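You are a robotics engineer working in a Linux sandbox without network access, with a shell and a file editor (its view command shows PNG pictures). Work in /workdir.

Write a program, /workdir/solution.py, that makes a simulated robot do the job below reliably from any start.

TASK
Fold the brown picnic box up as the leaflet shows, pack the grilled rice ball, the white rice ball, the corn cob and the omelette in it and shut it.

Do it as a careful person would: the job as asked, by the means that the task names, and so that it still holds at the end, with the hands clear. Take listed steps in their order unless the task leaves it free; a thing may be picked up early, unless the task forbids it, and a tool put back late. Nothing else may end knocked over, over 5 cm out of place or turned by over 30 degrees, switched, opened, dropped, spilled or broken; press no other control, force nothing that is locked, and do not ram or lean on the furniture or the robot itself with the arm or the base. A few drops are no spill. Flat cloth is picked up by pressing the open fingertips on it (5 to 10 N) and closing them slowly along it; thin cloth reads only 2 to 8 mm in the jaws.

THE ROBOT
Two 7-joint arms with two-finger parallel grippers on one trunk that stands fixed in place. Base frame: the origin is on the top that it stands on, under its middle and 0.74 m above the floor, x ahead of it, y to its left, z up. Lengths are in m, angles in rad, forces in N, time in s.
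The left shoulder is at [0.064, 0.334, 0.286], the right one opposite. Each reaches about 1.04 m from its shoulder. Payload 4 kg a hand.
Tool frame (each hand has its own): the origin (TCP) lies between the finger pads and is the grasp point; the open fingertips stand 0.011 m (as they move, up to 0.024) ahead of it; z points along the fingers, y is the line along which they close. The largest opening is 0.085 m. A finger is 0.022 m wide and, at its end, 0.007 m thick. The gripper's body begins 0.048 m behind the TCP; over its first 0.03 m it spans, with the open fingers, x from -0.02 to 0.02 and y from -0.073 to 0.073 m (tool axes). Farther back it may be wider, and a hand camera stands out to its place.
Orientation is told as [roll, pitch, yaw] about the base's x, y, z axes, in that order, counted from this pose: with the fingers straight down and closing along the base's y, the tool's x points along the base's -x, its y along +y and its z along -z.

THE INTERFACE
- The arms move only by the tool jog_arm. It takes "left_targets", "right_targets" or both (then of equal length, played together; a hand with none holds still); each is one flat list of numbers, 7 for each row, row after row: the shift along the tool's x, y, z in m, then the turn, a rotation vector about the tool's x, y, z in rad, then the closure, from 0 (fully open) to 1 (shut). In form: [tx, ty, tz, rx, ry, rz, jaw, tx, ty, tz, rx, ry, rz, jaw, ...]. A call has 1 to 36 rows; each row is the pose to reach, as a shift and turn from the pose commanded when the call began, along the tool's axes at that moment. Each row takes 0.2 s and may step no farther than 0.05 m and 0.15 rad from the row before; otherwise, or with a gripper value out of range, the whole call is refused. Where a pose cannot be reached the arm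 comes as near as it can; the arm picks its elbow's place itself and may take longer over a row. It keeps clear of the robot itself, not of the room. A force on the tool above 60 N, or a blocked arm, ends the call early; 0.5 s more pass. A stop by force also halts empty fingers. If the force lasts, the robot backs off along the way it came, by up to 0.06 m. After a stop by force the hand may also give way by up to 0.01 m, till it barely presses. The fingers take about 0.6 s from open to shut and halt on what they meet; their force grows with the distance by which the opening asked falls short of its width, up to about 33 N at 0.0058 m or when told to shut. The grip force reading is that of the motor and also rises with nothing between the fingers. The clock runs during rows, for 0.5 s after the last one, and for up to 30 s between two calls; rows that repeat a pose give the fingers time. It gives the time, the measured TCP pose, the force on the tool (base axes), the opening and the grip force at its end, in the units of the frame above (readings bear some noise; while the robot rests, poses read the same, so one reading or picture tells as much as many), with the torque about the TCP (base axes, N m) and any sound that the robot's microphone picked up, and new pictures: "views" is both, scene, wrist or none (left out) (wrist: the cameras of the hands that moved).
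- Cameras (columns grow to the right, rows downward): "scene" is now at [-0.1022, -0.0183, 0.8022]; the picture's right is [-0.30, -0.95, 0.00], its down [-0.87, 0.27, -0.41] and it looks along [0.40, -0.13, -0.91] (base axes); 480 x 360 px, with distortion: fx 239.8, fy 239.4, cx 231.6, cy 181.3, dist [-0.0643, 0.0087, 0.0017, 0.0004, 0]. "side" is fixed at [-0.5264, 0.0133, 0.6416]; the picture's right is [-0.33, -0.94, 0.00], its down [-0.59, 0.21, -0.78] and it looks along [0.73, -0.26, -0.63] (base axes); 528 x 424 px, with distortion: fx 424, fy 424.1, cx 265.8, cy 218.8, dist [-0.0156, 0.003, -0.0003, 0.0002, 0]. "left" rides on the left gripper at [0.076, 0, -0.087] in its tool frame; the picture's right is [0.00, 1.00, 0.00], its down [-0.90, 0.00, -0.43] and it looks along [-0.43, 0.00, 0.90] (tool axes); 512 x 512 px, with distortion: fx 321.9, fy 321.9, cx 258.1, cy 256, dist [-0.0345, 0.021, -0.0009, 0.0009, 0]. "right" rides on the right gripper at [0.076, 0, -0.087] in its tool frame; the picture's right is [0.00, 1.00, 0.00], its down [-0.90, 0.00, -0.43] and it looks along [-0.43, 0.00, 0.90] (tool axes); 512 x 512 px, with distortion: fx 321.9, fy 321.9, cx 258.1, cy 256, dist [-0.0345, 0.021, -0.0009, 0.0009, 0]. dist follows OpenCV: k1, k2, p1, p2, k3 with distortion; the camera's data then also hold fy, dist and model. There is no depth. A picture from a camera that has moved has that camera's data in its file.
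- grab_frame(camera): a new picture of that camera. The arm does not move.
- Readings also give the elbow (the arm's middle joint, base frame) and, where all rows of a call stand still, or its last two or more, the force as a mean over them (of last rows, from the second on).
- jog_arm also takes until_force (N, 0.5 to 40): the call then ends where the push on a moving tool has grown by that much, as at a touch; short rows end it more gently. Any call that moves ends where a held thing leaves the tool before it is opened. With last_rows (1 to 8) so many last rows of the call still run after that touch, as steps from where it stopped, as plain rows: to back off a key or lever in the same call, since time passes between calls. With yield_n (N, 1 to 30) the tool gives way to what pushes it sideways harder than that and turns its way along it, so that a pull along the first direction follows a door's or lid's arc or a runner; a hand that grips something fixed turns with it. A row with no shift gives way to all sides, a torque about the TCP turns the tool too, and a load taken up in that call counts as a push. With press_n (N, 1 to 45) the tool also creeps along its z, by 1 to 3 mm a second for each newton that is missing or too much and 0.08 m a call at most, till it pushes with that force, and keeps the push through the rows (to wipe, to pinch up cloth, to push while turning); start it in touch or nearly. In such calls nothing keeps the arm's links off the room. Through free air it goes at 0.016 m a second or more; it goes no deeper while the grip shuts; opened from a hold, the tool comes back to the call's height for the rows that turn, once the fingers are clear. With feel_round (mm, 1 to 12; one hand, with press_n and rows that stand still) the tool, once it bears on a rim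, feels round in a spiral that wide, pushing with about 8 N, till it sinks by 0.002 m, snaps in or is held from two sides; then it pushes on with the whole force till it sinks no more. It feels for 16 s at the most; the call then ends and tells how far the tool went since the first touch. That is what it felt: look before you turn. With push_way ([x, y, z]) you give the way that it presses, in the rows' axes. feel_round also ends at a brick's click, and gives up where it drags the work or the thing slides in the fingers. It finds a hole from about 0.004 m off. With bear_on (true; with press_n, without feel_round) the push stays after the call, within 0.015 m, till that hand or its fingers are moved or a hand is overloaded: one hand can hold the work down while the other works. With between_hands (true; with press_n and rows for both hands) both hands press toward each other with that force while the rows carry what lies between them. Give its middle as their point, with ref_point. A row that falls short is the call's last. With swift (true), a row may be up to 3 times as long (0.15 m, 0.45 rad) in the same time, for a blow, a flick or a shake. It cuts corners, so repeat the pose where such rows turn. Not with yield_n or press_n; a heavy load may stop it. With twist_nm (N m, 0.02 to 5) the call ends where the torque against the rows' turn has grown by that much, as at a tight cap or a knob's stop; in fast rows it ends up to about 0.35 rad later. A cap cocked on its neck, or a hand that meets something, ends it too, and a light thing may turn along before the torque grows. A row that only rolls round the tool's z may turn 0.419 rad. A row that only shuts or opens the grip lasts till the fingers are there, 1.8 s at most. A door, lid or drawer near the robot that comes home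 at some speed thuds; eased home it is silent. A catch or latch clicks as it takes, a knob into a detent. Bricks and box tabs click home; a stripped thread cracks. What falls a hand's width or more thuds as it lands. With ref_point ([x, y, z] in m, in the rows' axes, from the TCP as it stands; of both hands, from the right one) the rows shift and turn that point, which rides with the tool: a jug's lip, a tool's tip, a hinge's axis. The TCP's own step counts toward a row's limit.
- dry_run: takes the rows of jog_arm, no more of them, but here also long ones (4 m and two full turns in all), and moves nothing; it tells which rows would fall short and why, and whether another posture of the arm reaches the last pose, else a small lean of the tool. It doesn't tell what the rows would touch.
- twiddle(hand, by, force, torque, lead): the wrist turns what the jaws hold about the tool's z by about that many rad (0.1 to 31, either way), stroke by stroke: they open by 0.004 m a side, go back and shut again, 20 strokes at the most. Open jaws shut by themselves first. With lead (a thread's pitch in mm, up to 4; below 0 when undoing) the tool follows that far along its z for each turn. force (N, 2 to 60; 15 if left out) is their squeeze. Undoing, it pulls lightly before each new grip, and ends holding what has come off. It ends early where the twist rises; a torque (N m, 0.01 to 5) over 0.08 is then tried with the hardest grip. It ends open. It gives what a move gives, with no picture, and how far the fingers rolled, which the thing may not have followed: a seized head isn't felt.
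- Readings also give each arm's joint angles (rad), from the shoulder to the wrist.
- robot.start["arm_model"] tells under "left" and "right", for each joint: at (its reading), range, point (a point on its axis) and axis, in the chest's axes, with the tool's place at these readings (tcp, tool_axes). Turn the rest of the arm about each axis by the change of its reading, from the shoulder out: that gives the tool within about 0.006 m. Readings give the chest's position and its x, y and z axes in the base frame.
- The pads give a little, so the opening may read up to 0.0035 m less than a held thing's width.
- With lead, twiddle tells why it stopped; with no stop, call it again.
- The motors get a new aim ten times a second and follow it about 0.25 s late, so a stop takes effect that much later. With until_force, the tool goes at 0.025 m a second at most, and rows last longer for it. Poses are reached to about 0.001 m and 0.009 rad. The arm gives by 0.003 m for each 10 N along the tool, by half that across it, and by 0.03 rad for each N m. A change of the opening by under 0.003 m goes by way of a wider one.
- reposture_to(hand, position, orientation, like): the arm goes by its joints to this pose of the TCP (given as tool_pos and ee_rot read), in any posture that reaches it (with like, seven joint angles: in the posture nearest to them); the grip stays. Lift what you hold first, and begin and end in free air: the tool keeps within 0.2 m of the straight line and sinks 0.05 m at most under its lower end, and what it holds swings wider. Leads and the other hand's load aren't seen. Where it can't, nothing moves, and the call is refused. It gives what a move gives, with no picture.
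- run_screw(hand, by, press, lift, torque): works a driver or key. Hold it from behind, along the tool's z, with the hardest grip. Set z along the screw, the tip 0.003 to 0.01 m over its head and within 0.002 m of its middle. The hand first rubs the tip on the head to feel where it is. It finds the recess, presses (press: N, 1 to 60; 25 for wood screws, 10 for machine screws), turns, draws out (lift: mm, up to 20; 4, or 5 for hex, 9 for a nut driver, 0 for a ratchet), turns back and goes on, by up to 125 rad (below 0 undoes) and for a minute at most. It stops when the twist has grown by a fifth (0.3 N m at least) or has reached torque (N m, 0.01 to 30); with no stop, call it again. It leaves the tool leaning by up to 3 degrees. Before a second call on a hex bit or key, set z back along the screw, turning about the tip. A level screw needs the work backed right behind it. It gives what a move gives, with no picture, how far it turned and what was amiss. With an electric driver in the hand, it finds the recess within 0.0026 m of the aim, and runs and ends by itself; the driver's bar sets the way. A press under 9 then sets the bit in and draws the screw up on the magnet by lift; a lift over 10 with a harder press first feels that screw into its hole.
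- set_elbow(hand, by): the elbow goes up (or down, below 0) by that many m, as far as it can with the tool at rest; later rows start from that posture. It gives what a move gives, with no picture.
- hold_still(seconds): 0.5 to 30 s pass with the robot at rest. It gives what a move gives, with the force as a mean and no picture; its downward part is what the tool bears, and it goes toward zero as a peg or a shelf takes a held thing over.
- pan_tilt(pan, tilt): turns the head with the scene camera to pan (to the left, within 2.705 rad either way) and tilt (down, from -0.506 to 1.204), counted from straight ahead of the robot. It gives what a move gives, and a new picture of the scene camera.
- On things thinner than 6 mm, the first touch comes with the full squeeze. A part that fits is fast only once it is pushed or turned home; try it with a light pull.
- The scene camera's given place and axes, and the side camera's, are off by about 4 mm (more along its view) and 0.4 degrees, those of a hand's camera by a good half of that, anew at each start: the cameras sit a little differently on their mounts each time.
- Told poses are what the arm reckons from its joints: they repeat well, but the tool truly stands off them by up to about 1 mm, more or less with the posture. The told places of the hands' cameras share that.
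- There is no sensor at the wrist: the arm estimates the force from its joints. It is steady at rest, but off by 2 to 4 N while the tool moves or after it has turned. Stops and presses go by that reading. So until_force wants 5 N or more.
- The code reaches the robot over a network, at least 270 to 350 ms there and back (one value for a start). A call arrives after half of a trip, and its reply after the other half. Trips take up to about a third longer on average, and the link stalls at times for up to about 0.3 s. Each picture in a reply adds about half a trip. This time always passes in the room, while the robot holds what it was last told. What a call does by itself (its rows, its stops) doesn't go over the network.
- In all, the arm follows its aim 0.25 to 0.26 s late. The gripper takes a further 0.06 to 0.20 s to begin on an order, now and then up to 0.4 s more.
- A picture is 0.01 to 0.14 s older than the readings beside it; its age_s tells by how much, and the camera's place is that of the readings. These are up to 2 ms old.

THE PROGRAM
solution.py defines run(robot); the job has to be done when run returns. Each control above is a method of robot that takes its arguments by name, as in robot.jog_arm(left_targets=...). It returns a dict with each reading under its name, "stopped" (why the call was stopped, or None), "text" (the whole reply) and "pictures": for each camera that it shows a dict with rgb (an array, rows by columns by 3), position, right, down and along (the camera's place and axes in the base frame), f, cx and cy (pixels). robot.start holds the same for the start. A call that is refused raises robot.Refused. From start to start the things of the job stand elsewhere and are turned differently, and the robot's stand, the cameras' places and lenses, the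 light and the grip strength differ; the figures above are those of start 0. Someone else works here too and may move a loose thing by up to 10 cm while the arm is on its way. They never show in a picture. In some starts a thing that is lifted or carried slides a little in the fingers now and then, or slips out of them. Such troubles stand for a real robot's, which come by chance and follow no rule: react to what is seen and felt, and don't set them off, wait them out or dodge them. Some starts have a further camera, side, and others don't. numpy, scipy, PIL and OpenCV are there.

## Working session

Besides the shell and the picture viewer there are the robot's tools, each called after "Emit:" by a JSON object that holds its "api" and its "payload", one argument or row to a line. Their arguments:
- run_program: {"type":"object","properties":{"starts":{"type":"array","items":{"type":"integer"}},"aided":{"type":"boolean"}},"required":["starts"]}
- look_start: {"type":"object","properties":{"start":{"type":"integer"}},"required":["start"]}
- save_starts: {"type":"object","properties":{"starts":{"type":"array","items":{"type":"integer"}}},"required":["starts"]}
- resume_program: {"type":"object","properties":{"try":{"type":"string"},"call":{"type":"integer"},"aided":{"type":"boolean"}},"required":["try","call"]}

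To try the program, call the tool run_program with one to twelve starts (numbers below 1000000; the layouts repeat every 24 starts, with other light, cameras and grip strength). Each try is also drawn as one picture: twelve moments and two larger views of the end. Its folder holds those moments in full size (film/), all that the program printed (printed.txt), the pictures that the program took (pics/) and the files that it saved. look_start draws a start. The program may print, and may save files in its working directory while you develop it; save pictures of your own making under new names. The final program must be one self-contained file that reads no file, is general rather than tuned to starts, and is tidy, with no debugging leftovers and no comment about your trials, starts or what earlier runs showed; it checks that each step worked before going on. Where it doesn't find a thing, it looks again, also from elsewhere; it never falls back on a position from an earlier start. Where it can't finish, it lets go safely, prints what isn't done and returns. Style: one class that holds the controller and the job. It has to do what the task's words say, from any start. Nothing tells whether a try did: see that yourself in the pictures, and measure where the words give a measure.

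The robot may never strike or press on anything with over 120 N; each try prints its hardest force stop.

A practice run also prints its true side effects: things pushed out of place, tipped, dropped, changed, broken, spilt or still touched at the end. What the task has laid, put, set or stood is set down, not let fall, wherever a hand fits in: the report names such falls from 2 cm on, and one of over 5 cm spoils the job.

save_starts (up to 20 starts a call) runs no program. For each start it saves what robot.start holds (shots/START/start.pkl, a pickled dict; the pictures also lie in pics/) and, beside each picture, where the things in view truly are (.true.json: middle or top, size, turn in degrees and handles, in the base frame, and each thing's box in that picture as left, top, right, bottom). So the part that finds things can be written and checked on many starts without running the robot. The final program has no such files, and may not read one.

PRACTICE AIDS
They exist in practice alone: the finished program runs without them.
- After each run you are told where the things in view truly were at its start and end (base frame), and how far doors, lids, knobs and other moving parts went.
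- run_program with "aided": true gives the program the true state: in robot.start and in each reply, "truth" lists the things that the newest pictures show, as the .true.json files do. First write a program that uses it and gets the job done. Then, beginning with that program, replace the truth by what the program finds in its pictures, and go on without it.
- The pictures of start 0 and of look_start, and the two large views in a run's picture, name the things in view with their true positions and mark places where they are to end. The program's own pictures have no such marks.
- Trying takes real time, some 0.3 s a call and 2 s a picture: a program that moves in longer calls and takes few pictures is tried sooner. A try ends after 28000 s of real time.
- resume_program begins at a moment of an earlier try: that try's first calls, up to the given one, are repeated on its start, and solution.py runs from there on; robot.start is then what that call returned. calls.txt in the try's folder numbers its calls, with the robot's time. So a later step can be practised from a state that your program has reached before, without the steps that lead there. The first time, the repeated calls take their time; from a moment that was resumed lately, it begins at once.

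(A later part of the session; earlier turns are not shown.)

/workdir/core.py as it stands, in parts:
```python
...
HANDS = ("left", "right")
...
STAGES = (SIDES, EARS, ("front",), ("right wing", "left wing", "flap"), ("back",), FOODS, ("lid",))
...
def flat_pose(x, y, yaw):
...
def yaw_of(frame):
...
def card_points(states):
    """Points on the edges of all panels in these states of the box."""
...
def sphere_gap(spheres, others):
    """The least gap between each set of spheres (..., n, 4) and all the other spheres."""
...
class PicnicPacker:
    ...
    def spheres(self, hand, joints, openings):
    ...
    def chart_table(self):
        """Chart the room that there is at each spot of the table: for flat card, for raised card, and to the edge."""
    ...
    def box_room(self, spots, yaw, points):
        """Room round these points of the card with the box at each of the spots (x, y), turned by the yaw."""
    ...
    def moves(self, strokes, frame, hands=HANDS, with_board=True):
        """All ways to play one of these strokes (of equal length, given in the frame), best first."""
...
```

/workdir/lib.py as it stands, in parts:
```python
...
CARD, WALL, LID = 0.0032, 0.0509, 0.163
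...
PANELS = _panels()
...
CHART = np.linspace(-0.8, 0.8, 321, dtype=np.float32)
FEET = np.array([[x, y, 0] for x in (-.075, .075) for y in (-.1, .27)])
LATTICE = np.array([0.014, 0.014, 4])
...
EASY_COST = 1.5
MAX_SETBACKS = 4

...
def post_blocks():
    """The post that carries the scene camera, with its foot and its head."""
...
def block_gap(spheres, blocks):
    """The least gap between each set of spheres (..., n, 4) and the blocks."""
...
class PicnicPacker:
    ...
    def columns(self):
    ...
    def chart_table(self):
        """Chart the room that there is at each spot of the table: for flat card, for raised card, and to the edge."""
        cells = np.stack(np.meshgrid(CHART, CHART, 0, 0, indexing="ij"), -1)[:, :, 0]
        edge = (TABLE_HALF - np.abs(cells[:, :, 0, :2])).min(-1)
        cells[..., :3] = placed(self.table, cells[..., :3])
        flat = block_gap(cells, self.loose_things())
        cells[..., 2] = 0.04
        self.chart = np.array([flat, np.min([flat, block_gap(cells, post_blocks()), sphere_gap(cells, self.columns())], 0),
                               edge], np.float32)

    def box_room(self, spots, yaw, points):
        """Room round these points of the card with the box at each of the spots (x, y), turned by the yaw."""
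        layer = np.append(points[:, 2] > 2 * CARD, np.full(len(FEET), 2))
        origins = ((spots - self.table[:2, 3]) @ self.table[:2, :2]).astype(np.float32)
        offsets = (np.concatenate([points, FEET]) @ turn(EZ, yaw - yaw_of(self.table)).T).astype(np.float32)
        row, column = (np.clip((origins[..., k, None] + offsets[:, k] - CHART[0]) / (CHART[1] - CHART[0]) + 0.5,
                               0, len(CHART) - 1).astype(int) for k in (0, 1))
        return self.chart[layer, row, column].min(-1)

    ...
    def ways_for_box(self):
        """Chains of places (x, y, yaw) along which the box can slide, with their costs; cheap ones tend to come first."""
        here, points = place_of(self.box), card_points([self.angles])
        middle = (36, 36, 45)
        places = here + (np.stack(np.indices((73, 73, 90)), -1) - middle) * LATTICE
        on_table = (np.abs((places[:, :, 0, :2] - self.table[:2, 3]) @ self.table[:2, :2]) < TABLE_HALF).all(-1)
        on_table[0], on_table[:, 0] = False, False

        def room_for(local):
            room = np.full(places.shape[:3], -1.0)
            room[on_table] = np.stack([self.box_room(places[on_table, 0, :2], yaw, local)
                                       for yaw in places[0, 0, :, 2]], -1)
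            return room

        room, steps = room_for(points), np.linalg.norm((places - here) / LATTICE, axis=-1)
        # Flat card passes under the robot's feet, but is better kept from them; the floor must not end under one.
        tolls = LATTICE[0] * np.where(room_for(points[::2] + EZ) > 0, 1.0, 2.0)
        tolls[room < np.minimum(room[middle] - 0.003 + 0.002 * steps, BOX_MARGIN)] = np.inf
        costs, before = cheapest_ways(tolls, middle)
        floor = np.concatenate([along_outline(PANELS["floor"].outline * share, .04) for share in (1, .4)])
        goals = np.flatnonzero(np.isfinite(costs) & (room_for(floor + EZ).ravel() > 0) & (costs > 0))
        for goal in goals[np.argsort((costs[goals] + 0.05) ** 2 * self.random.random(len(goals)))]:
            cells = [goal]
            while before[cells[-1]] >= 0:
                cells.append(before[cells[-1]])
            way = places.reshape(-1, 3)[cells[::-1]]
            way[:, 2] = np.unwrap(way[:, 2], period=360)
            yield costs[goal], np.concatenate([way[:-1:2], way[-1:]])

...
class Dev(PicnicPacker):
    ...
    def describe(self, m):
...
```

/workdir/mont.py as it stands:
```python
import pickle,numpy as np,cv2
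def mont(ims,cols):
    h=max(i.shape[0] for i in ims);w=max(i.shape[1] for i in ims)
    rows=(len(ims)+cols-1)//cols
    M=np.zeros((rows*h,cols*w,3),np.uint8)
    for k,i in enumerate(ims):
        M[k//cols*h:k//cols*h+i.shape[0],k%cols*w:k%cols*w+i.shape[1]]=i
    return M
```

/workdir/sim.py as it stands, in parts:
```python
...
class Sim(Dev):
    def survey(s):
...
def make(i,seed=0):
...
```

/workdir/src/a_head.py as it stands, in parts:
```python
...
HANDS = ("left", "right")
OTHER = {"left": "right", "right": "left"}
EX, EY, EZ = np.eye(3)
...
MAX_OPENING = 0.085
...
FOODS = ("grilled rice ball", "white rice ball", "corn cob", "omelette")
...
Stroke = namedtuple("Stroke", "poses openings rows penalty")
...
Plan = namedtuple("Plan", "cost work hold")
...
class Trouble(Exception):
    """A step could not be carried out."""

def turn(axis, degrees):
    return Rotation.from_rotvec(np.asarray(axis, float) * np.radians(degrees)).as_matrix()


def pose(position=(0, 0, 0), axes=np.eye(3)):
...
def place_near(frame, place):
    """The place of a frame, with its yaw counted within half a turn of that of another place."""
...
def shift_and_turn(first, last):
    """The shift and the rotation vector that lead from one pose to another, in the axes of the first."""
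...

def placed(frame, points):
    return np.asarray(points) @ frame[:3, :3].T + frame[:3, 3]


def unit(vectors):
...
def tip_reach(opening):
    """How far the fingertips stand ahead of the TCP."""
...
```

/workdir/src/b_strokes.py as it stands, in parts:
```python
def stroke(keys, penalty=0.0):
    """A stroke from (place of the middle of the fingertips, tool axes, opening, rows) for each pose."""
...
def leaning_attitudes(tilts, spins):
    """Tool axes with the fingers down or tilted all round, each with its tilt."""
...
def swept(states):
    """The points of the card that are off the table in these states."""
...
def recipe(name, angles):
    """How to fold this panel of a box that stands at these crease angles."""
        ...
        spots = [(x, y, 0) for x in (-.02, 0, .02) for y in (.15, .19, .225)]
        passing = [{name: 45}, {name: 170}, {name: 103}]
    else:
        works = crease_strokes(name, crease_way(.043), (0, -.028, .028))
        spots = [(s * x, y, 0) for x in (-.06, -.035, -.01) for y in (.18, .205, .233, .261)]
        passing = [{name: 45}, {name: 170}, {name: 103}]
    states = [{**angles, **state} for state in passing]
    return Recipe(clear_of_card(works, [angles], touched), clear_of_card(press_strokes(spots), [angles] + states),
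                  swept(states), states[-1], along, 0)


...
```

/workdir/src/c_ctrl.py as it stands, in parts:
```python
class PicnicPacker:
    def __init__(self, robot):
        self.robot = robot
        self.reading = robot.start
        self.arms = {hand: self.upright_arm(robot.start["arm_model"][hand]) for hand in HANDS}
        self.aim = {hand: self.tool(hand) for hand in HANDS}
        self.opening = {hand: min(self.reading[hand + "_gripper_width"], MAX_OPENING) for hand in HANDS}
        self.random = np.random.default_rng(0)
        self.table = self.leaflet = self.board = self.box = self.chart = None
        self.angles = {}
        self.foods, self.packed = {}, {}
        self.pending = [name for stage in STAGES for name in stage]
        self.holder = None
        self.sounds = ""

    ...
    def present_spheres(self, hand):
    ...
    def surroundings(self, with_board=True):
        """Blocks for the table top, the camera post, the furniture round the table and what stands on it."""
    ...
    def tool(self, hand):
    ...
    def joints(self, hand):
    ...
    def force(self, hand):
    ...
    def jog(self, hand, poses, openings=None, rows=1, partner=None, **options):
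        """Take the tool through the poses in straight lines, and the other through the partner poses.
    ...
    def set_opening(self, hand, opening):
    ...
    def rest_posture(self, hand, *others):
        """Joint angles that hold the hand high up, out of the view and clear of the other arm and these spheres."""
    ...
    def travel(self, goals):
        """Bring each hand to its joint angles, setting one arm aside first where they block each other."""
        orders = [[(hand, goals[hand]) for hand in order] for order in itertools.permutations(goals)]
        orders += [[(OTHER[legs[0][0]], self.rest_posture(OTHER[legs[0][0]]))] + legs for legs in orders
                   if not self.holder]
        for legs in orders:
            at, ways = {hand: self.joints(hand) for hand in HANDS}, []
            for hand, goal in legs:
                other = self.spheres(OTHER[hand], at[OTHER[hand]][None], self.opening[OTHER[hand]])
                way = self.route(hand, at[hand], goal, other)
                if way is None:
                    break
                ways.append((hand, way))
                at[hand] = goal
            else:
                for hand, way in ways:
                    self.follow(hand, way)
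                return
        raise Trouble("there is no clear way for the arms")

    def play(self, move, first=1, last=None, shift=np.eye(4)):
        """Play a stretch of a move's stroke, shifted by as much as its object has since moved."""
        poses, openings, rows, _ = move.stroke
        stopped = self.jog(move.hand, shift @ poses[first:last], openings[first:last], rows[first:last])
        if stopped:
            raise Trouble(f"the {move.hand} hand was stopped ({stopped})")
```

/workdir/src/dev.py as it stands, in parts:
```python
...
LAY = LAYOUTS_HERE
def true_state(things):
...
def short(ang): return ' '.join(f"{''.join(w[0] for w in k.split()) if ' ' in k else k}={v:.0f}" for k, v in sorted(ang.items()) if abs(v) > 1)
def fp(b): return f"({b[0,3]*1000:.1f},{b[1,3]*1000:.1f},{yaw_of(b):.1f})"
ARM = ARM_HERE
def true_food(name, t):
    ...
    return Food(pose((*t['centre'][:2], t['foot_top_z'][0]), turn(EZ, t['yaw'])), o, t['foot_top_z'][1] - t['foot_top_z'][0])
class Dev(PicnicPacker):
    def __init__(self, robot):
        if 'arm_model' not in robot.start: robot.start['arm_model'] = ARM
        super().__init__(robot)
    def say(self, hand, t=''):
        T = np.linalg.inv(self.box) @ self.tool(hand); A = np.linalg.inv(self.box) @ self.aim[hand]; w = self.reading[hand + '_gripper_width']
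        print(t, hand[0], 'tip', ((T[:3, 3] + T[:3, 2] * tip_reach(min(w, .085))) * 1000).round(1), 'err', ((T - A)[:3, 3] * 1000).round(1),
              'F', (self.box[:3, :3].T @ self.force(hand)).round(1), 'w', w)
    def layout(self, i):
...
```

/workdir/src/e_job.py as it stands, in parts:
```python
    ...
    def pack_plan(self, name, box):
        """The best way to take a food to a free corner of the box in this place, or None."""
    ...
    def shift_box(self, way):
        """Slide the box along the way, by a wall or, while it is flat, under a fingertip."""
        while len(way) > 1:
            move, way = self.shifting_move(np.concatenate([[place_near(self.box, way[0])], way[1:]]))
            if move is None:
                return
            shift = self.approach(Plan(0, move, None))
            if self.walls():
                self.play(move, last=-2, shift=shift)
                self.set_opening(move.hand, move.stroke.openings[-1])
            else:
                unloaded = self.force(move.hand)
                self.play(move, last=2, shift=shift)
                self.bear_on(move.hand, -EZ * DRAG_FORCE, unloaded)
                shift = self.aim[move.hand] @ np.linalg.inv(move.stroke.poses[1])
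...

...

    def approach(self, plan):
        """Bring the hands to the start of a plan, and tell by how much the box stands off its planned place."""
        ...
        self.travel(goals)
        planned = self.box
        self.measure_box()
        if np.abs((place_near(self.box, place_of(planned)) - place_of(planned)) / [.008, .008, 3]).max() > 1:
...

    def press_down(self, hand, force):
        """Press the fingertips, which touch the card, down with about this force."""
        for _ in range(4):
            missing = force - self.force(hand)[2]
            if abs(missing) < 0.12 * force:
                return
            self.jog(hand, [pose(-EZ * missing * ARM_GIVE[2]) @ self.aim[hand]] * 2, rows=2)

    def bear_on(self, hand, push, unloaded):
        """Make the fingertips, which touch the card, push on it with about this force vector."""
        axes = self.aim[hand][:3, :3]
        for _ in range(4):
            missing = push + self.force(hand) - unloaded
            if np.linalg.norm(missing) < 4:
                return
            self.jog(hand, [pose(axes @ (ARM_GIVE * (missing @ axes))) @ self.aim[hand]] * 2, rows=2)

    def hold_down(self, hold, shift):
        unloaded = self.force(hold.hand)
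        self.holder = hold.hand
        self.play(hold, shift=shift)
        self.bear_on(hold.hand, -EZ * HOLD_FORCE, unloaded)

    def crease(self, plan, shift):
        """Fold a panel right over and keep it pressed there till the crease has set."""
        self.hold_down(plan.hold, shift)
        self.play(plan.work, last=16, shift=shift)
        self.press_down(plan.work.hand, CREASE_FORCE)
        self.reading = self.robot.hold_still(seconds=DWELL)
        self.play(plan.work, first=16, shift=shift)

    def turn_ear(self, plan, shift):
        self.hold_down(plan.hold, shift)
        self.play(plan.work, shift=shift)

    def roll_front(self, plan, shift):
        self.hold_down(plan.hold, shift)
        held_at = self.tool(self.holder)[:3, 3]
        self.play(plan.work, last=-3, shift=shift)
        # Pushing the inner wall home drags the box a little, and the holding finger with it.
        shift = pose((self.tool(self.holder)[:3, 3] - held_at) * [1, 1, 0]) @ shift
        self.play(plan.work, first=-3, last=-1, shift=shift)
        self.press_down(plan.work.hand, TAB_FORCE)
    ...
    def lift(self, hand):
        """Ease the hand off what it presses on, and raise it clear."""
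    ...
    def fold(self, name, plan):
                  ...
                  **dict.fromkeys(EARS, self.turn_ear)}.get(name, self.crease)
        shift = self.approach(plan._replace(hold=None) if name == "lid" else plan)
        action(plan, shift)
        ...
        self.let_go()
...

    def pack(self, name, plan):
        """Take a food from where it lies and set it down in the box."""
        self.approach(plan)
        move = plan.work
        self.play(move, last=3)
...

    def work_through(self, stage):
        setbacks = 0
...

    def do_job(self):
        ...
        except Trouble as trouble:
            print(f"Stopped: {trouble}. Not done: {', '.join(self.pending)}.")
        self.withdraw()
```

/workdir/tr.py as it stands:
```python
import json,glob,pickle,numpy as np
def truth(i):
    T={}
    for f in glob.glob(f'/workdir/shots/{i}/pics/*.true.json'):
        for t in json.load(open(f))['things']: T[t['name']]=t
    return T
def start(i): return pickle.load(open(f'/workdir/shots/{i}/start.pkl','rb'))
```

View /workdir/v/a.png

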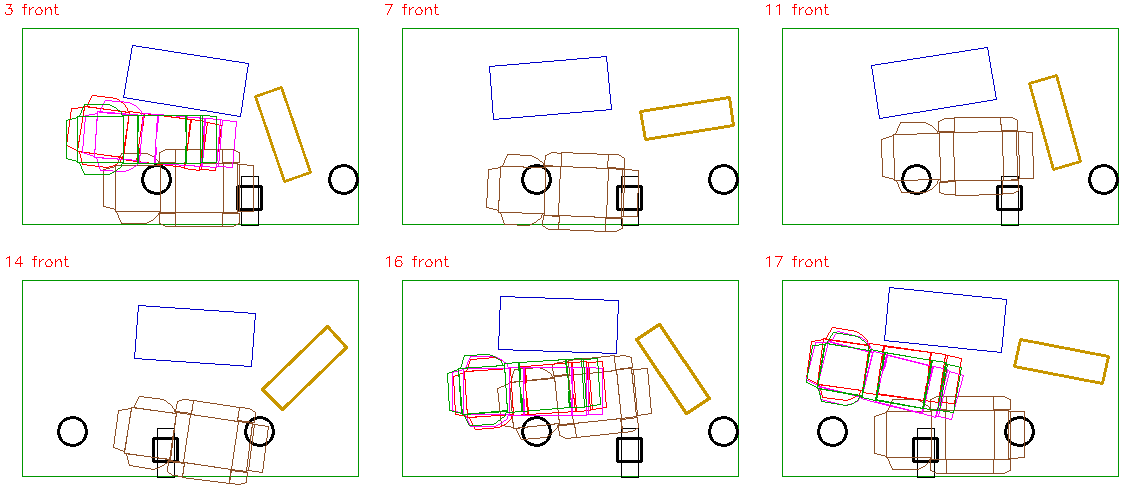

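```bash
cd /workdir; export OMP_NUM_THREADS=1 OPENBLAS_NUM_THREADS=1; cat > t5.py <<'E'
from sim import *
for i in (7,11):
    name='front'
    d=make(i); d.survey(); d.chart_table()
    for n in [x for st in STAGES for x in st]:
        if n==name: break
        d.angles=recipe(n,d.angles).result
    how=recipe(name,d.angles); pts=card_points([d.angles]); r=np.random.default_rng(0); out=[]
    P=np.concatenate([np.c_[p,np.full(len(p),y)] for y in yaw_of(d.box)+np.arange(-90,90,2) for p in [d.box[:2,3]+r.uniform(-.25,.25,(600,2))] for p in [p[(d.box_room(p,y,pts)>.012)&(d.box_room(p,y,how.swept)>.006)&(p[:,1]<.3)]]]); r.shuffle(P)
    print(len(P),P.min(0),P.max(0))
    for p in P[:25]:
        d.box=B=flat_pose(*p); W=d.moves(how.works,B); H=d.moves(how.holds,B); best=(-1,)
        for h in HANDS:
            HH=[m for m in H if m.hand!=h]
            for w in [m for m in W if m.hand==h][::3] if HH else []:
                g=sphere_gap(np.array([m.spheres[-1] for m in HH]),w.spheres[17:24:2]); k=g.argmax()
                if g[k]>best[0]:
                    a,b=HH[k].spheres[-1],w.spheres[21]; D=np.linalg.norm(a[:,None,:3]-b[:,:3],axis=-1)-a[:,None,3]-b[:,3]
                    best=(round(float(g[k]),3),d.describe(w),d.describe(HH[k]),[int(x) for x in np.unravel_index(D.argmin(),D.shape)])
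        out.append((best[0],p.round(2),[sum(m.hand==h for m in L) for L in (W,H) for h in HANDS],*best[1:]))
    for o in sorted(out,key=lambda o:-o[0])[:12:2]: print(*o)
E
timeout 500 python3 -u t5.py
```

```text
78 [0.111 0.14  6.   ] [ 0.182  0.209 30.   ]
-0.002 [ 0.18  0.17 14.  ] [5, 116, 218, 907] r at [-0.024 -0.207] z[ 0.24 -0.27 -0.93] x[-0.  -1.   0.3] l at [-0.005  0.055] z[-0.54 -0.   -0.84] x[ 0.6  0.7 -0.4] [14, 7]
-0.007 [ 0.17  0.21 16.  ] [0, 72, 56, 536] r at [ 0.021 -0.209] z[ 0.64 -0.21 -0.74] x[-0.  -1.   0.3] l at [-0.005  0.055] z[-0.54 -0.   -0.84] x[ 0.6  0.7 -0.4] [14, 7]
-0.009 [ 0.16  0.18 12.  ] [10, 98, 65, 591] r at [ 0.007 -0.208] z[ 0.45 -0.25 -0.86] x[-0.   1.  -0.3] l at [-0.005  0.055] z[-0.54 -0.   -0.84] x[ 0.6  0.7 -0.4] [7, 13]
-0.02 [ 0.14  0.18 18.  ] [4, 119, 24, 497] l at [-0.021 -0.209] z[-0.64 -0.21 -0.74] x[-0.  -1.   0.3] r at [0.005 0.04 ] z[ 0.54  0.   -0.84] x[-0.6  0.7 -0.4] [14, 6]
-0.021 [ 0.15  0.19 14.  ] [10, 81, 38, 478] l at [-0.021 -0.209] z[-0.64 -0.21 -0.74] x[-0.  -1.   0.3] r at [-0.022  0.049] z[ 0.15  0.27 -0.95] x[ 0.  -1.  -0.3] [13, 6]
-0.022 [ 0.15  0.17 26.  ] [0, 127, 58, 636] r at [-0.024 -0.207] z[ 0.24 -0.27 -0.93] x[-0.  -1.   0.3] l at [0.022 0.034] z[-0.15  0.27 -0.95] x[-0.  -1.  -0.3] [6, 7]
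267 [0.108 0.091 3.   ] [ 0.219  0.218 41.   ]
0.013 [ 0.18  0.11 33.  ] [14, 134, 655, 1075] l at [-0.021 -0.209] z[-0.64 -0.21 -0.74] x[-0.  -1.   0.3] r at [0.007 0.047] z[ 0.47 -0.27 -0.84] x[-0.6  0.6 -0.5] [7, 6]
0.013 [ 0.15  0.11 27.  ] [6, 119, 485, 982] l at [-0.021 -0.209] z[-0.64 -0.21 -0.74] x[-0.  -1.   0.3] r at [0.007 0.047] z[ 0.47 -0.27 -0.84] x[-0.6  0.6 -0.5] [7, 6]
0.013 [ 0.15  0.12 27.  ] [6, 130, 485, 988] l at [-0.021 -0.209] z[-0.64 -0.21 -0.74] x[-0.  -1.   0.3] r at [0.007 0.047] z[ 0.47 -0.27 -0.84] x[-0.6  0.6 -0.5] [7, 6]
0.013 [ 0.16  0.14 31.  ] [4, 127, 356, 961] l at [-0.021 -0.209] z[-0.64 -0.21 -0.74] x[-0.  -1.   0.3] r at [0.007 0.047] z[ 0.47 -0.27 -0.84] x[-0.6  0.6 -0.5] [7, 6]
0.006 [ 0.15  0.1  31.  ] [14, 112, 556, 973] l at [ 0.007 -0.208] z[ 0.45 -0.25 -0.86] x[-0.  -1.   0.3] r at [-0.007  0.047] z[-0.47 -0.27 -0.84] x[ 0.6  0.6 -0.5] [14, 14]
-0.002 [ 0.14  0.12 33.  ] [4, 119, 408, 921] r at [ 0.024 -0.207] z[-0.24 -0.27 -0.93] x[-0.  -1.   0.3] l at [0.005 0.055] z[ 0.54  0.   -0.84] x[-0.6  0.7 -0.4] [14, 6]
```

```bash
cd /workdir; export OMP_NUM_THREADS=1 OPENBLAS_NUM_THREADS=1; python3 - <<'E'
p='src/c_ctrl.py'; s=open(p).read()
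s=s.replace('''        self.chart = np.array([flat, np.min([flat, block_gap(cells, post_blocks()), sphere_gap(cells, self.columns())], 0),
                               edge], np.float32)''','''        raised = np.min([flat, block_gap(cells, post_blocks()), sphere_gap(cells, self.columns())], axis=0)
        self.chart = np.array([edge, flat, raised], np.float32)''')
s=s.replace("for flat card, for raised card, and to the edge.","to the edge, for flat card and for raised card.")
s=s.replace('''turned by the yaw."""
        layer = np.append(points[:, 2] > 2 * CARD, np.full(len(FEET), 2))''','''turned by the yaw.

        Points below the card are those that the table has to bear.
        """
        layer = np.digitize(points[:, 2], [-CARD, 2 * CARD])''').replace("(np.concatenate([points, FEET]) @","(points @")
open(p,'w').write(s)
p='src/a_head.py'; s=open(p).read()
s=s.replace("FEET = np.array([[x, y, 0] for x in (-.075, .075) for y in (-.1, .27)])","FLOOR_FEET = np.array([[x, y, -1] for x in (-.07, .07) for y in (-.08, .11)])\nLID_FEET = np.array([[x, .28, -1] for x in (-.07, .07)])")
open(p,'w').write(s)
p='src/b_strokes.py'; s=open(p).read()
s=s.replace('''                  swept(states), states[-1], along, 0)''','''                  np.concatenate([swept(states), LID_FEET if PANELS[name].parent == "lid" else FLOOR_FEET]),
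                  states[-1], along, 0)''')
open(p,'w').write(s)
p='src/e_job.py'; s=open(p).read()
s=s.replace("room, steps = room_for(points), np","room = room_for(np.concatenate([points, FLOOR_FEET]))\n        steps = np")
open(p,'w').write(s)
E
./mk; sed -i 's/^MAX_SETBACKS = 4/MAX_SETBACKS = 1/' lib.py; (python3 -u sim.py "[7,3,14,0]" > v/s1.txt 2>&1 &) ; (python3 -u sim.py "[11,16,17,20]" > v/s2.txt 2>&1 &); sleep 5; cat v/s1.txt
```

```text
(no output)
```

```bash
cd /workdir; ls runs/044_start5/pics | head -7; cat runs/044_start5/pics/$(ls runs/044_start5/pics | grep json | head -1) | cut -c1-700; df -h . | tail -1; du -sh runs; python3 -c "
from tr import *
s=start(5); print(s.keys()); print({k:v for k,v in s['pictures']['left'].items() if k!='rgb'})
from mont import *
import cv2
cv2.imwrite('v/a.png',mont([cv2.resize(start(i)['pictures']['scene']['rgb'][...,::-1],(400,300),interpolation=cv2.INTER_AREA) for i in (1,3,4,6,9,14,17,20,25,27,30,33,34,36,38,39)],4))
print([(start(i)['pictures']['scene']['rgb'].shape[1],round(start(i)['pictures']['scene']['f']),start(i)['pictures']['left']['rgb'].shape[1],round(start(i)['pictures']['left']['f'])) for i in range(0,40,3)])
"
```

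```text
481_left.json
481_left.png
482_scene.json
482_scene.png
483_left.json
483_left.png
484_right.json
{"position": [0.2291, 0.519, 0.5881], "right": [0.2425, 0.8761, 0.4169], "down": [0.6038, -0.4726, 0.6419], "along": [0.7593, 0.096, -0.6436], "f": 321.9, "cx": 258.1, "cy": 256.0, "fy": 321.9, "dist": [-0.0345, 0.021, -0.0009, 0.0009, 0], "model": "radial", "age_s": 0.043}
/dev/vda        252G  2.2G   79G   3% /
657M	runs
dict_keys(['stopped', 'text', 'clock', 'left_tool_pos', 'left_ee_rot', 'left_ft_force', 'left_moment', 'left_gripper_width', 'left_grip_force', 'left_joint angles', 'left_elbow', 'right_tool_pos', 'right_ee_rot', 'right_ft_force', 'right_moment', 'right_gripper_width', 'right_grip_force', 'right_joint angles', 'right_elbow', 'chest position', 'chest axes', 'head pan, tilt', 'pictures', 'arm_model'])
{'position': array([ 0.464 , -0.0635,  0.4053]), 'right': array([ 0.002 ,  1.    , -0.0014]), 'down': array([ 0.9018, -0.0012,  0.4322]), 'along': array([ 0.4322, -0.0021, -0.9018]), 'f': 321.9, 'cx': 258.1, 'cy': 256.0, 'fy': 321.9, 'dist': array([-0.0345,  0.021 , -0.0009,  0.0009,  0.    ]), 'model': 'radial', 'age_s': 0.023}
[(480, 240, 512, 322), (480, 221, 512, 322), (480, 215, 512, 322), (480, 242, 512, 322), (480, 217, 512, 322), (480, 222, 512, 322), (480, 282, 512, 322), (480, 251, 512, 322), (480, 220, 512, 322), (480, 276, 512, 322), (480, 222, 512, 322), (480, 231, 512, 322), (480, 236, 512, 322), (480, 266, 512, 322)]
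```

View /workdir/v/a.png

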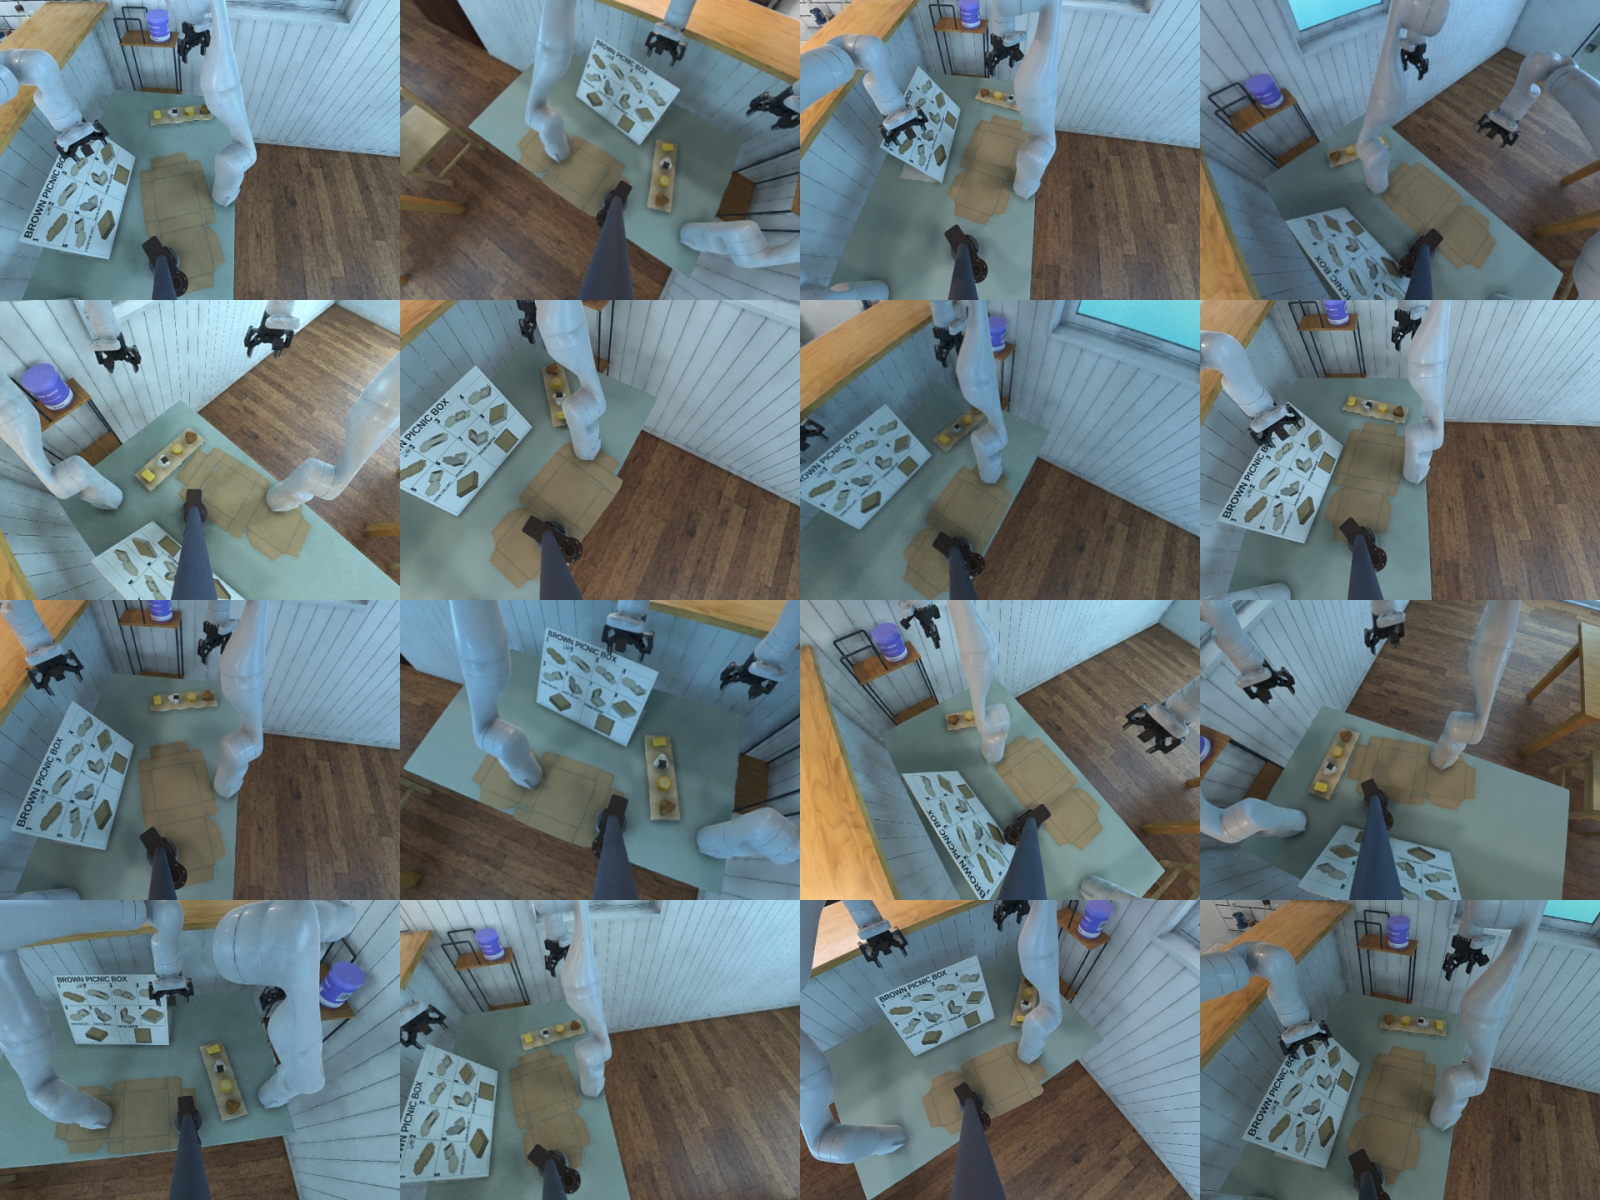

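```bash
cd /workdir; cat v/s1.txt v/s2.txt | grep -v ^Stopped; cat > src/d_look.py <<'E'
    # ---------------------------------------------------------------- looking

    def view(self, picture):
        return View(picture, np.concatenate([self.present_spheres(hand) for hand in HANDS] + [self.columns()]))

    def turn_head(self, pan, tilt):
        self.reading = self.robot.pan_tilt(pan=float(np.clip(pan, -2.7, 2.7)), tilt=float(min(tilt, 1.2)))
        self.head = camera_frame(self.reading["pictures"]["scene"])
        return self.view(self.reading, "scene")

    def camera(self, name):
        return self.head if name == "scene" else self.tool(name) @ self.mounts[name]

    def look(self, target, cameras=CAMERAS):
        """Views from those of the cameras that face the target; the head is turned to it."""
        views = []
        for name in cameras:
            x, y, z = line = target - self.camera(name)[:3, 3]
            off_axis = np.degrees(np.arccos(unit(line) @ self.camera(name)[:3, 2]))
            if name == "scene" and off_axis > 20:
                views.append(self.turn_head(np.arctan2(y, x), np.arctan2(-z, np.hypot(x, y))))
            elif off_axis < 58:
                views.append(self.view(self.robot.grab_frame(camera=name), name))
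        return views

    def look_closely(self, target, distance, hands=HANDS):
        """Bring a hand's camera over the target, to a place from which it was not seen lately, and tell which hand."""
        moves = []
        for hand in hands:
            strokes, mount = [], self.mounts[hand]
            for axes, tilt in leaning_attitudes((0, 18, 35), range(0, 360, 30)):
                along = axes @ mount[:3, 2]
                eye = target - along * distance
                sight = np.insert(np.linspace(eye, target, 12)[:-3], 3, 0, axis=1)
                free = min(sphere_gap(sight, self.columns()), block_gap(sight, self.surroundings(False)))
                if -along[2] > 0.8 and all(np.linalg.norm(eye - seen) > 0.3 * distance for seen in self.eyes[-3:]):
                    strokes.append(Stroke(pose(eye - axes @ mount[:3, 3], axes)[None], np.array([MAX_OPENING]), [1],
                                          3 * (1 + along[2]) + 20 * max(0.07 - free, 0)))
            moves += self.moves(strokes, np.eye(4), [hand])[:40:10]
        for move in sorted(moves, key=lambda move: move.cost):
            try:
                self.reach(move)
            except NoWay:
                continue
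            self.eyes.append(self.camera(move.hand)[:3, 3])
            return move.hand
        return None

E
python3 - <<'E'
p='src/a_head.py'; s=open(p).read()
s=s.replace('OTHER = {','CAMERAS = ("scene",) + HANDS\nOTHER = {')
s=s.replace('''def turn(axis''','''class NoWay(Trouble):
    """An arm has no clear way to where it should go; nothing has moved."""


def turn(axis''')
s=s.replace('''def placed(''','''def camera_frame(picture):
    return pose(picture["position"], np.array([picture[axis] for axis in ("right", "down", "along")]).T)


def placed(''')
open(p,'w').write(s)
p='src/c_ctrl.py'; s=open(p).read()
s=s.replace('raise Trouble("there is no clear','raise NoWay("there is no clear')
s=s.replace('''        self.random = ''','''        self.mounts = {hand: np.linalg.inv(self.tool(hand)) @ camera_frame(self.picture(hand)) for hand in HANDS}
        self.head = camera_frame(self.picture("scene"))
        self.eyes = []
        self.random = ''')
s=s.replace('self.picture(hand)','robot.start["pictures"][hand]').replace('self.picture("scene")','robot.start["pictures"]["scene"]')
s=s.replace('''    def play(self''','''    def reach(self, *moves):
        """Bring the hands to the starts of their moves; a hand without one keeps out of the way."""
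        goals = {move.hand: move.joints[0] for move in moves}
        idle = OTHER[moves[0].hand]
        if idle not in goals and sphere_gap(self.present_spheres(idle), moves[0].spheres) < 0.05:
            goals = {idle: self.rest_posture(idle, moves[0].spheres), **goals}
        for move in moves:
            self.set_opening(move.hand, min(move.stroke.openings[0], self.opening[move.hand]))
        self.travel(goals)
        for move in moves:
            self.set_opening(move.hand, move.stroke.openings[0])

    def play(self''')
open(p,'w').write(s)
p='src/e_job.py'; s=open(p).read()
a=s.index('    def approach('); b=s.index('        planned = self.box\n        self.measure_box()')
s=s[:a]+'''    def approach(self, *moves):
        """Bring the hands to the starts of the moves, and tell by how much the box stands off its planned place."""
        self.reach(*moves)
'''+s[b:]
s=s.replace('self.approach(Plan(0, move, None))','self.approach(move)')
s=s.replace('self.approach(plan._replace(hold=None) if name == "lid" else plan)','self.approach(plan.work) if name == "lid" else self.approach(plan.hold, plan.work)')
a=s.index('        self.approach(plan)\n'); b=s.index('    def work_through')
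s=s[:a]+'''        for _ in range(4):
            self.reach(plan.work)
            if self.look_at_food(name, plan.work.hand):
                break
            plan = self.pack_plan(name, self.box)
            if not plan:
                raise Trouble(f"the {name} is not where it was")
        else:
            raise Trouble(f"the {name} cannot be made out")
        move = plan.work
        self.play(move, last=3)
        self.check_grip(name, move)
        self.play(move, first=3, last=-3)
        self.check_grip(name, move)
        self.jog(move.hand, move.stroke.poses[-3:-2], rows=3, until_force=7)
        carried = self.tool(move.hand) @ np.linalg.inv(move.stroke.poses[2])
        self.set_opening(move.hand, move.stroke.openings[-1])
        self.play(move, first=-1)
        self.foods[name] = self.foods[name]._replace(frame=carried @ self.foods[name].frame)
        self.check_packed(name, move.hand)

    def check_grip(self, name, move):
        if self.reading[move.hand + "_gripper_width"] < move.stroke.openings[2] + 0.0008:
            raise Trouble(f"the {name} is not in the fingers")

    def recover(self):
        """Free both hands, the holding one last, and look at everything again."""
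        self.free_hands()
        self.look_again()

    def free_hands(self):
        for hand in sorted(HANDS, key=lambda hand: hand == self.holder):
            self.jog(hand, [pose(EZ * 0.002) @ self.tool(hand)], rows=3)
            if self.tool(hand)[2, 3] < 0.3:
                self.set_opening(hand, min(self.opening[hand] + 0.016, MAX_OPENING))
                self.lift(hand)
        self.holder = None

    def withdraw(self):
        for hand in sorted(HANDS, key=lambda hand: -self.tool(hand)[2, 3]):
            self.travel({hand: self.rest_posture(hand)})

'''+s[b:]
s=s.replace('''Not done: {', '.join(self.pending)}.")
''','''Not done: {', '.join(self.pending)}.")
            self.free_hands()
''')
open(p,'w').write(s)
p='src/c_ctrl.py'; s=open(p).read()
s=s.replace('''        if idle not in goals and sphere_gap(self.present_spheres(idle), moves[0].spheres) < 0.05:
''','''        if idle not in goals and (sphere_gap(self.present_spheres(idle), moves[0].spheres) < 0.05
                                  or self.tool(idle)[2, 3] < 0.33):
''')
open(p,'w').write(s)
p='src/dev.py'; s=open(p).read()
a=s.index('class Dev(')
s=s[:a]+'''class Counter:
    def __init__(s, r): s.r, s.n, s.start, s.Refused, s.heard = r, 0, r.start, r.Refused, []
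    def __getattr__(s, k):
        f = getattr(s.r, k)
        def g(**a):
            s.n += 1; out = f(**a)
            s.heard += [f"{s.n}:{l[:90]}" for l in out['text'].split('\\n') if l.startswith('heard')] + ([f"{s.n}:STOP {out['stopped'][:70]}"] if out.get('stopped') else [])
            return out
        return g
def abbr(n): return ''.join(w[0] for w in n.split()) if ' ' in n else n[:5]
class Dev(PicnicPacker):
    def __init__(self, robot):
        if 'arm_model' not in robot.start: robot.start['arm_model'] = ARM
        for c in CAMERAS:
            if c not in robot.start.setdefault('pictures', {}): robot.start['pictures'].update(robot.grab_frame(camera=c)['pictures'])
        super().__init__(robot)
    def layout(self, i):
        L = LAY[i % 24]
        self.table, self.leaflet, self.board, self.box = (flat_pose(*L[k]) for k in ('table', 'leaflet', 'board', 'box'))
    def describe(self, m):
        R = self.box[:3, :3].T @ m.stroke.poses[1][:3, :3]; p = placed(np.linalg.inv(self.box) @ m.stroke.poses[1], [0, 0, .024]) * 1000
        return f"{m.hand[0]}({p[0]:.0f},{p[1]:.0f})z({R[0,2]:.1f},{R[1,2]:.1f})x({R[0,0]:.1f},{R[1,0]:.1f})"
class Aided(Dev):
    stepwise = {}; step = None
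    def __init__(self, robot):
        super().__init__(Counter(robot)); self.things = []; self.record = []; self.batch = []; self.t0 = time.time()
    def view(self, reply, name):
        self.things += reply['truth']; pic = dict(reply['pictures'][name]); pic['rgb'] = cv2.imencode('.png', pic['rgb'])[1]
        self.batch.append(dict(name=name, pic=pic, joints={h: self.joints(h) for h in HANDS}, opening=dict(self.opening), call=self.robot.n))
    def digest(self, what):
        box, ang, T = true_state(self.things); prior = (self.box, dict(self.angles), dict(self.foods), dict(self.packed))
        if box is not None: self.box = box
        self.angles.update(ang)
        for n in FOODS:
            if n in T and n not in self.packed: self.foods[n] = true_food(n, T[n])
        if 'pale serving board' in T: t = T['pale serving board']; self.board = flat_pose(*t['centre'][:2], t['yaw'])
        self.record.append(dict(what=what, views=self.batch, T=T, box=box, ang=ang, angles=dict(self.angles), prior=prior[:2], step=self.step, pending=list(self.pending)))
        self.things, self.batch, self.T = [], [], T
        return ang
    def save(self): pickle.dump(dict(record=self.record, start={k: v for k, v in self.robot.start.items() if k != 'pictures'}, mounts=self.mounts), open('looks.pkl', 'wb'))
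    def survey(self):
        for c in CAMERAS: self.view(self.robot.start, c)
        for pan in (-2.2, -.75, .75, 2.2): self.turn_head(pan, 1.15)
        self.digest('survey')
        self.layout(min(LAY, key=lambda i: np.abs((np.array(LAY[i]['box']) - place_near(self.box, LAY[i]['box'])) * [1, 1, .003]).sum()))
        for h in HANDS:
            self.look_closely(placed(self.box, [0, .06, 0]), .4, [h]); self.look(self.box[:3, 3], ('scene', h))
        self.digest('box')
        h = self.look_closely(self.board[:3, 3], .36); self.look(self.board[:3, 3], ('scene', h)); self.digest('board')
    def resume(self, i, done):
        self.layout(i)
        for n in [x for st in STAGES for x in st]:
            if abbr(n) in done.split():
                self.pending.remove(n)
                if n not in FOODS: self.angles = recipe(n, self.angles).result
        self.look(self.board[:3, 3], ['scene']); self.measure_box()
        for n in FOODS:
            if n not in self.pending and n in self.foods: f = self.foods.pop(n); self.packed[n] = f._replace(frame=np.linalg.inv(self.box) @ f.frame)
        self.survey = lambda: None
    def look_again(self): self.measure_box('again'); self.look(self.board[:3, 3], ['scene']); self.digest('board')
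    def measure_box(self, what='measure'): self.look(placed(self.box, [0, .06, .02])); return self.digest(what)
    def report(self, text):
        print(f"#{self.robot.n} {text} {fp(self.box)}", *self.robot.heard); self.robot.heard.clear()
    def check_fold(self, name, result):
        before, b0 = dict(self.angles), self.box; self.angles = dict(result); ang = self.measure_box('check'); dr = np.linalg.inv(b0) @ self.box
        self.report(f"{self.text} -> {short({k: v for k, v in ang.items() if abs(v - before.get(k, 0)) > 2.5 or k == name})} drift{fp(dr)}")
        if any(abs(self.angles[k] - result[k]) > 14 for k in [name] + ['ridge', 'inner'] * (name == 'front')): raise Trouble('BAD ' + name)
    def look_at_food(self, name, hand):
        was = self.foods[name].frame; self.look(was[:3, 3], [hand]); self.digest('food')
        return np.abs(shift_and_turn(was, self.foods[name].frame) / [.002, .002, .002, .06, .06, .06]).max() < 1
    def check_grip(self, name, move):
        self.text += f" w{self.reading[move.hand + '_gripper_width'] * 1000:.1f}/{move.stroke.openings[2] * 1000:.1f}"; super().check_grip(name, move)
    def check_packed(self, name, hand):
        self.measure_box('packed'); f = self.foods.pop(name); self.packed[name] = f._replace(frame=np.linalg.inv(self.box) @ f.frame)
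        self.report(f"{self.text} -> {fp(self.packed[name].frame)} tilt {self.T.get(name, {}).get('tilt')}")
    def choose(self, names):
        self.step = None; n, p = super().choose(names); self.step = n
        self.text = f"{abbr(n)} {p.cost:.1f} {self.describe(p.work)} {self.describe(p.hold) if p.hold else ''}"; return n, p
    def shift_box(self, way):
        super().shift_box(way); self.report(f"  shift {len(way)} miss {fp(np.linalg.inv(flat_pose(*way[-1])) @ self.box)}")
    def recover(self): self.report('  recover ' + (self.text if self.step else '')); super().recover()
    def play(self, move, first=1, last=None, shift=np.eye(4)):
        n = len(move.stroke.poses)
        if self.step not in self.stepwise or n < 5: return super().play(move, first, last, shift)
        for k in range(n)[first:last]:
            super().play(move, k, k + 1, shift)
            if k < self.stepwise[self.step]: continue
            h = move.hand; box, ang, _ = true_state(sum((self.robot.grab_frame(camera=c)['truth'] for c in CAMERAS), [])); box = self.box if box is None else box
            T = np.linalg.inv(box) @ self.tool(h); w = self.reading[h + '_gripper_width']; last_ang = getattr(self, 'last_ang', {})
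            print(' ', k, ((T[:3, 3] + T[:3, 2] * tip_reach(min(w, .085))) * 1000).round(0), 'F', *((box[:3, :3].T @ self.force(x)).round(0) for x in (h, OTHER[h])), 'w%.1f' % (w * 1000),
                  fp(np.linalg.inv(self.box) @ box), short({a: v for a, v in ang.items() if abs(v - last_ang.get(a, 0)) > 1.5})); self.last_ang = {**last_ang, **ang}
    def do_job(self):
        try: super().do_job(); self.measure_box('end'); self.report('END ' + short(self.angles) + f' real {time.time() - self.t0:.0f}')
        finally: self.save()
'''
open(p,'w').write(s)
E
cat > ea.py <<'E'


def run(robot):
    global MAX_SETBACKS
    MAX_SETBACKS = 1
    Aided(robot).do_job()
E
./mk ea.py; python3 -c "import solution"
```

```text
(no output)
```

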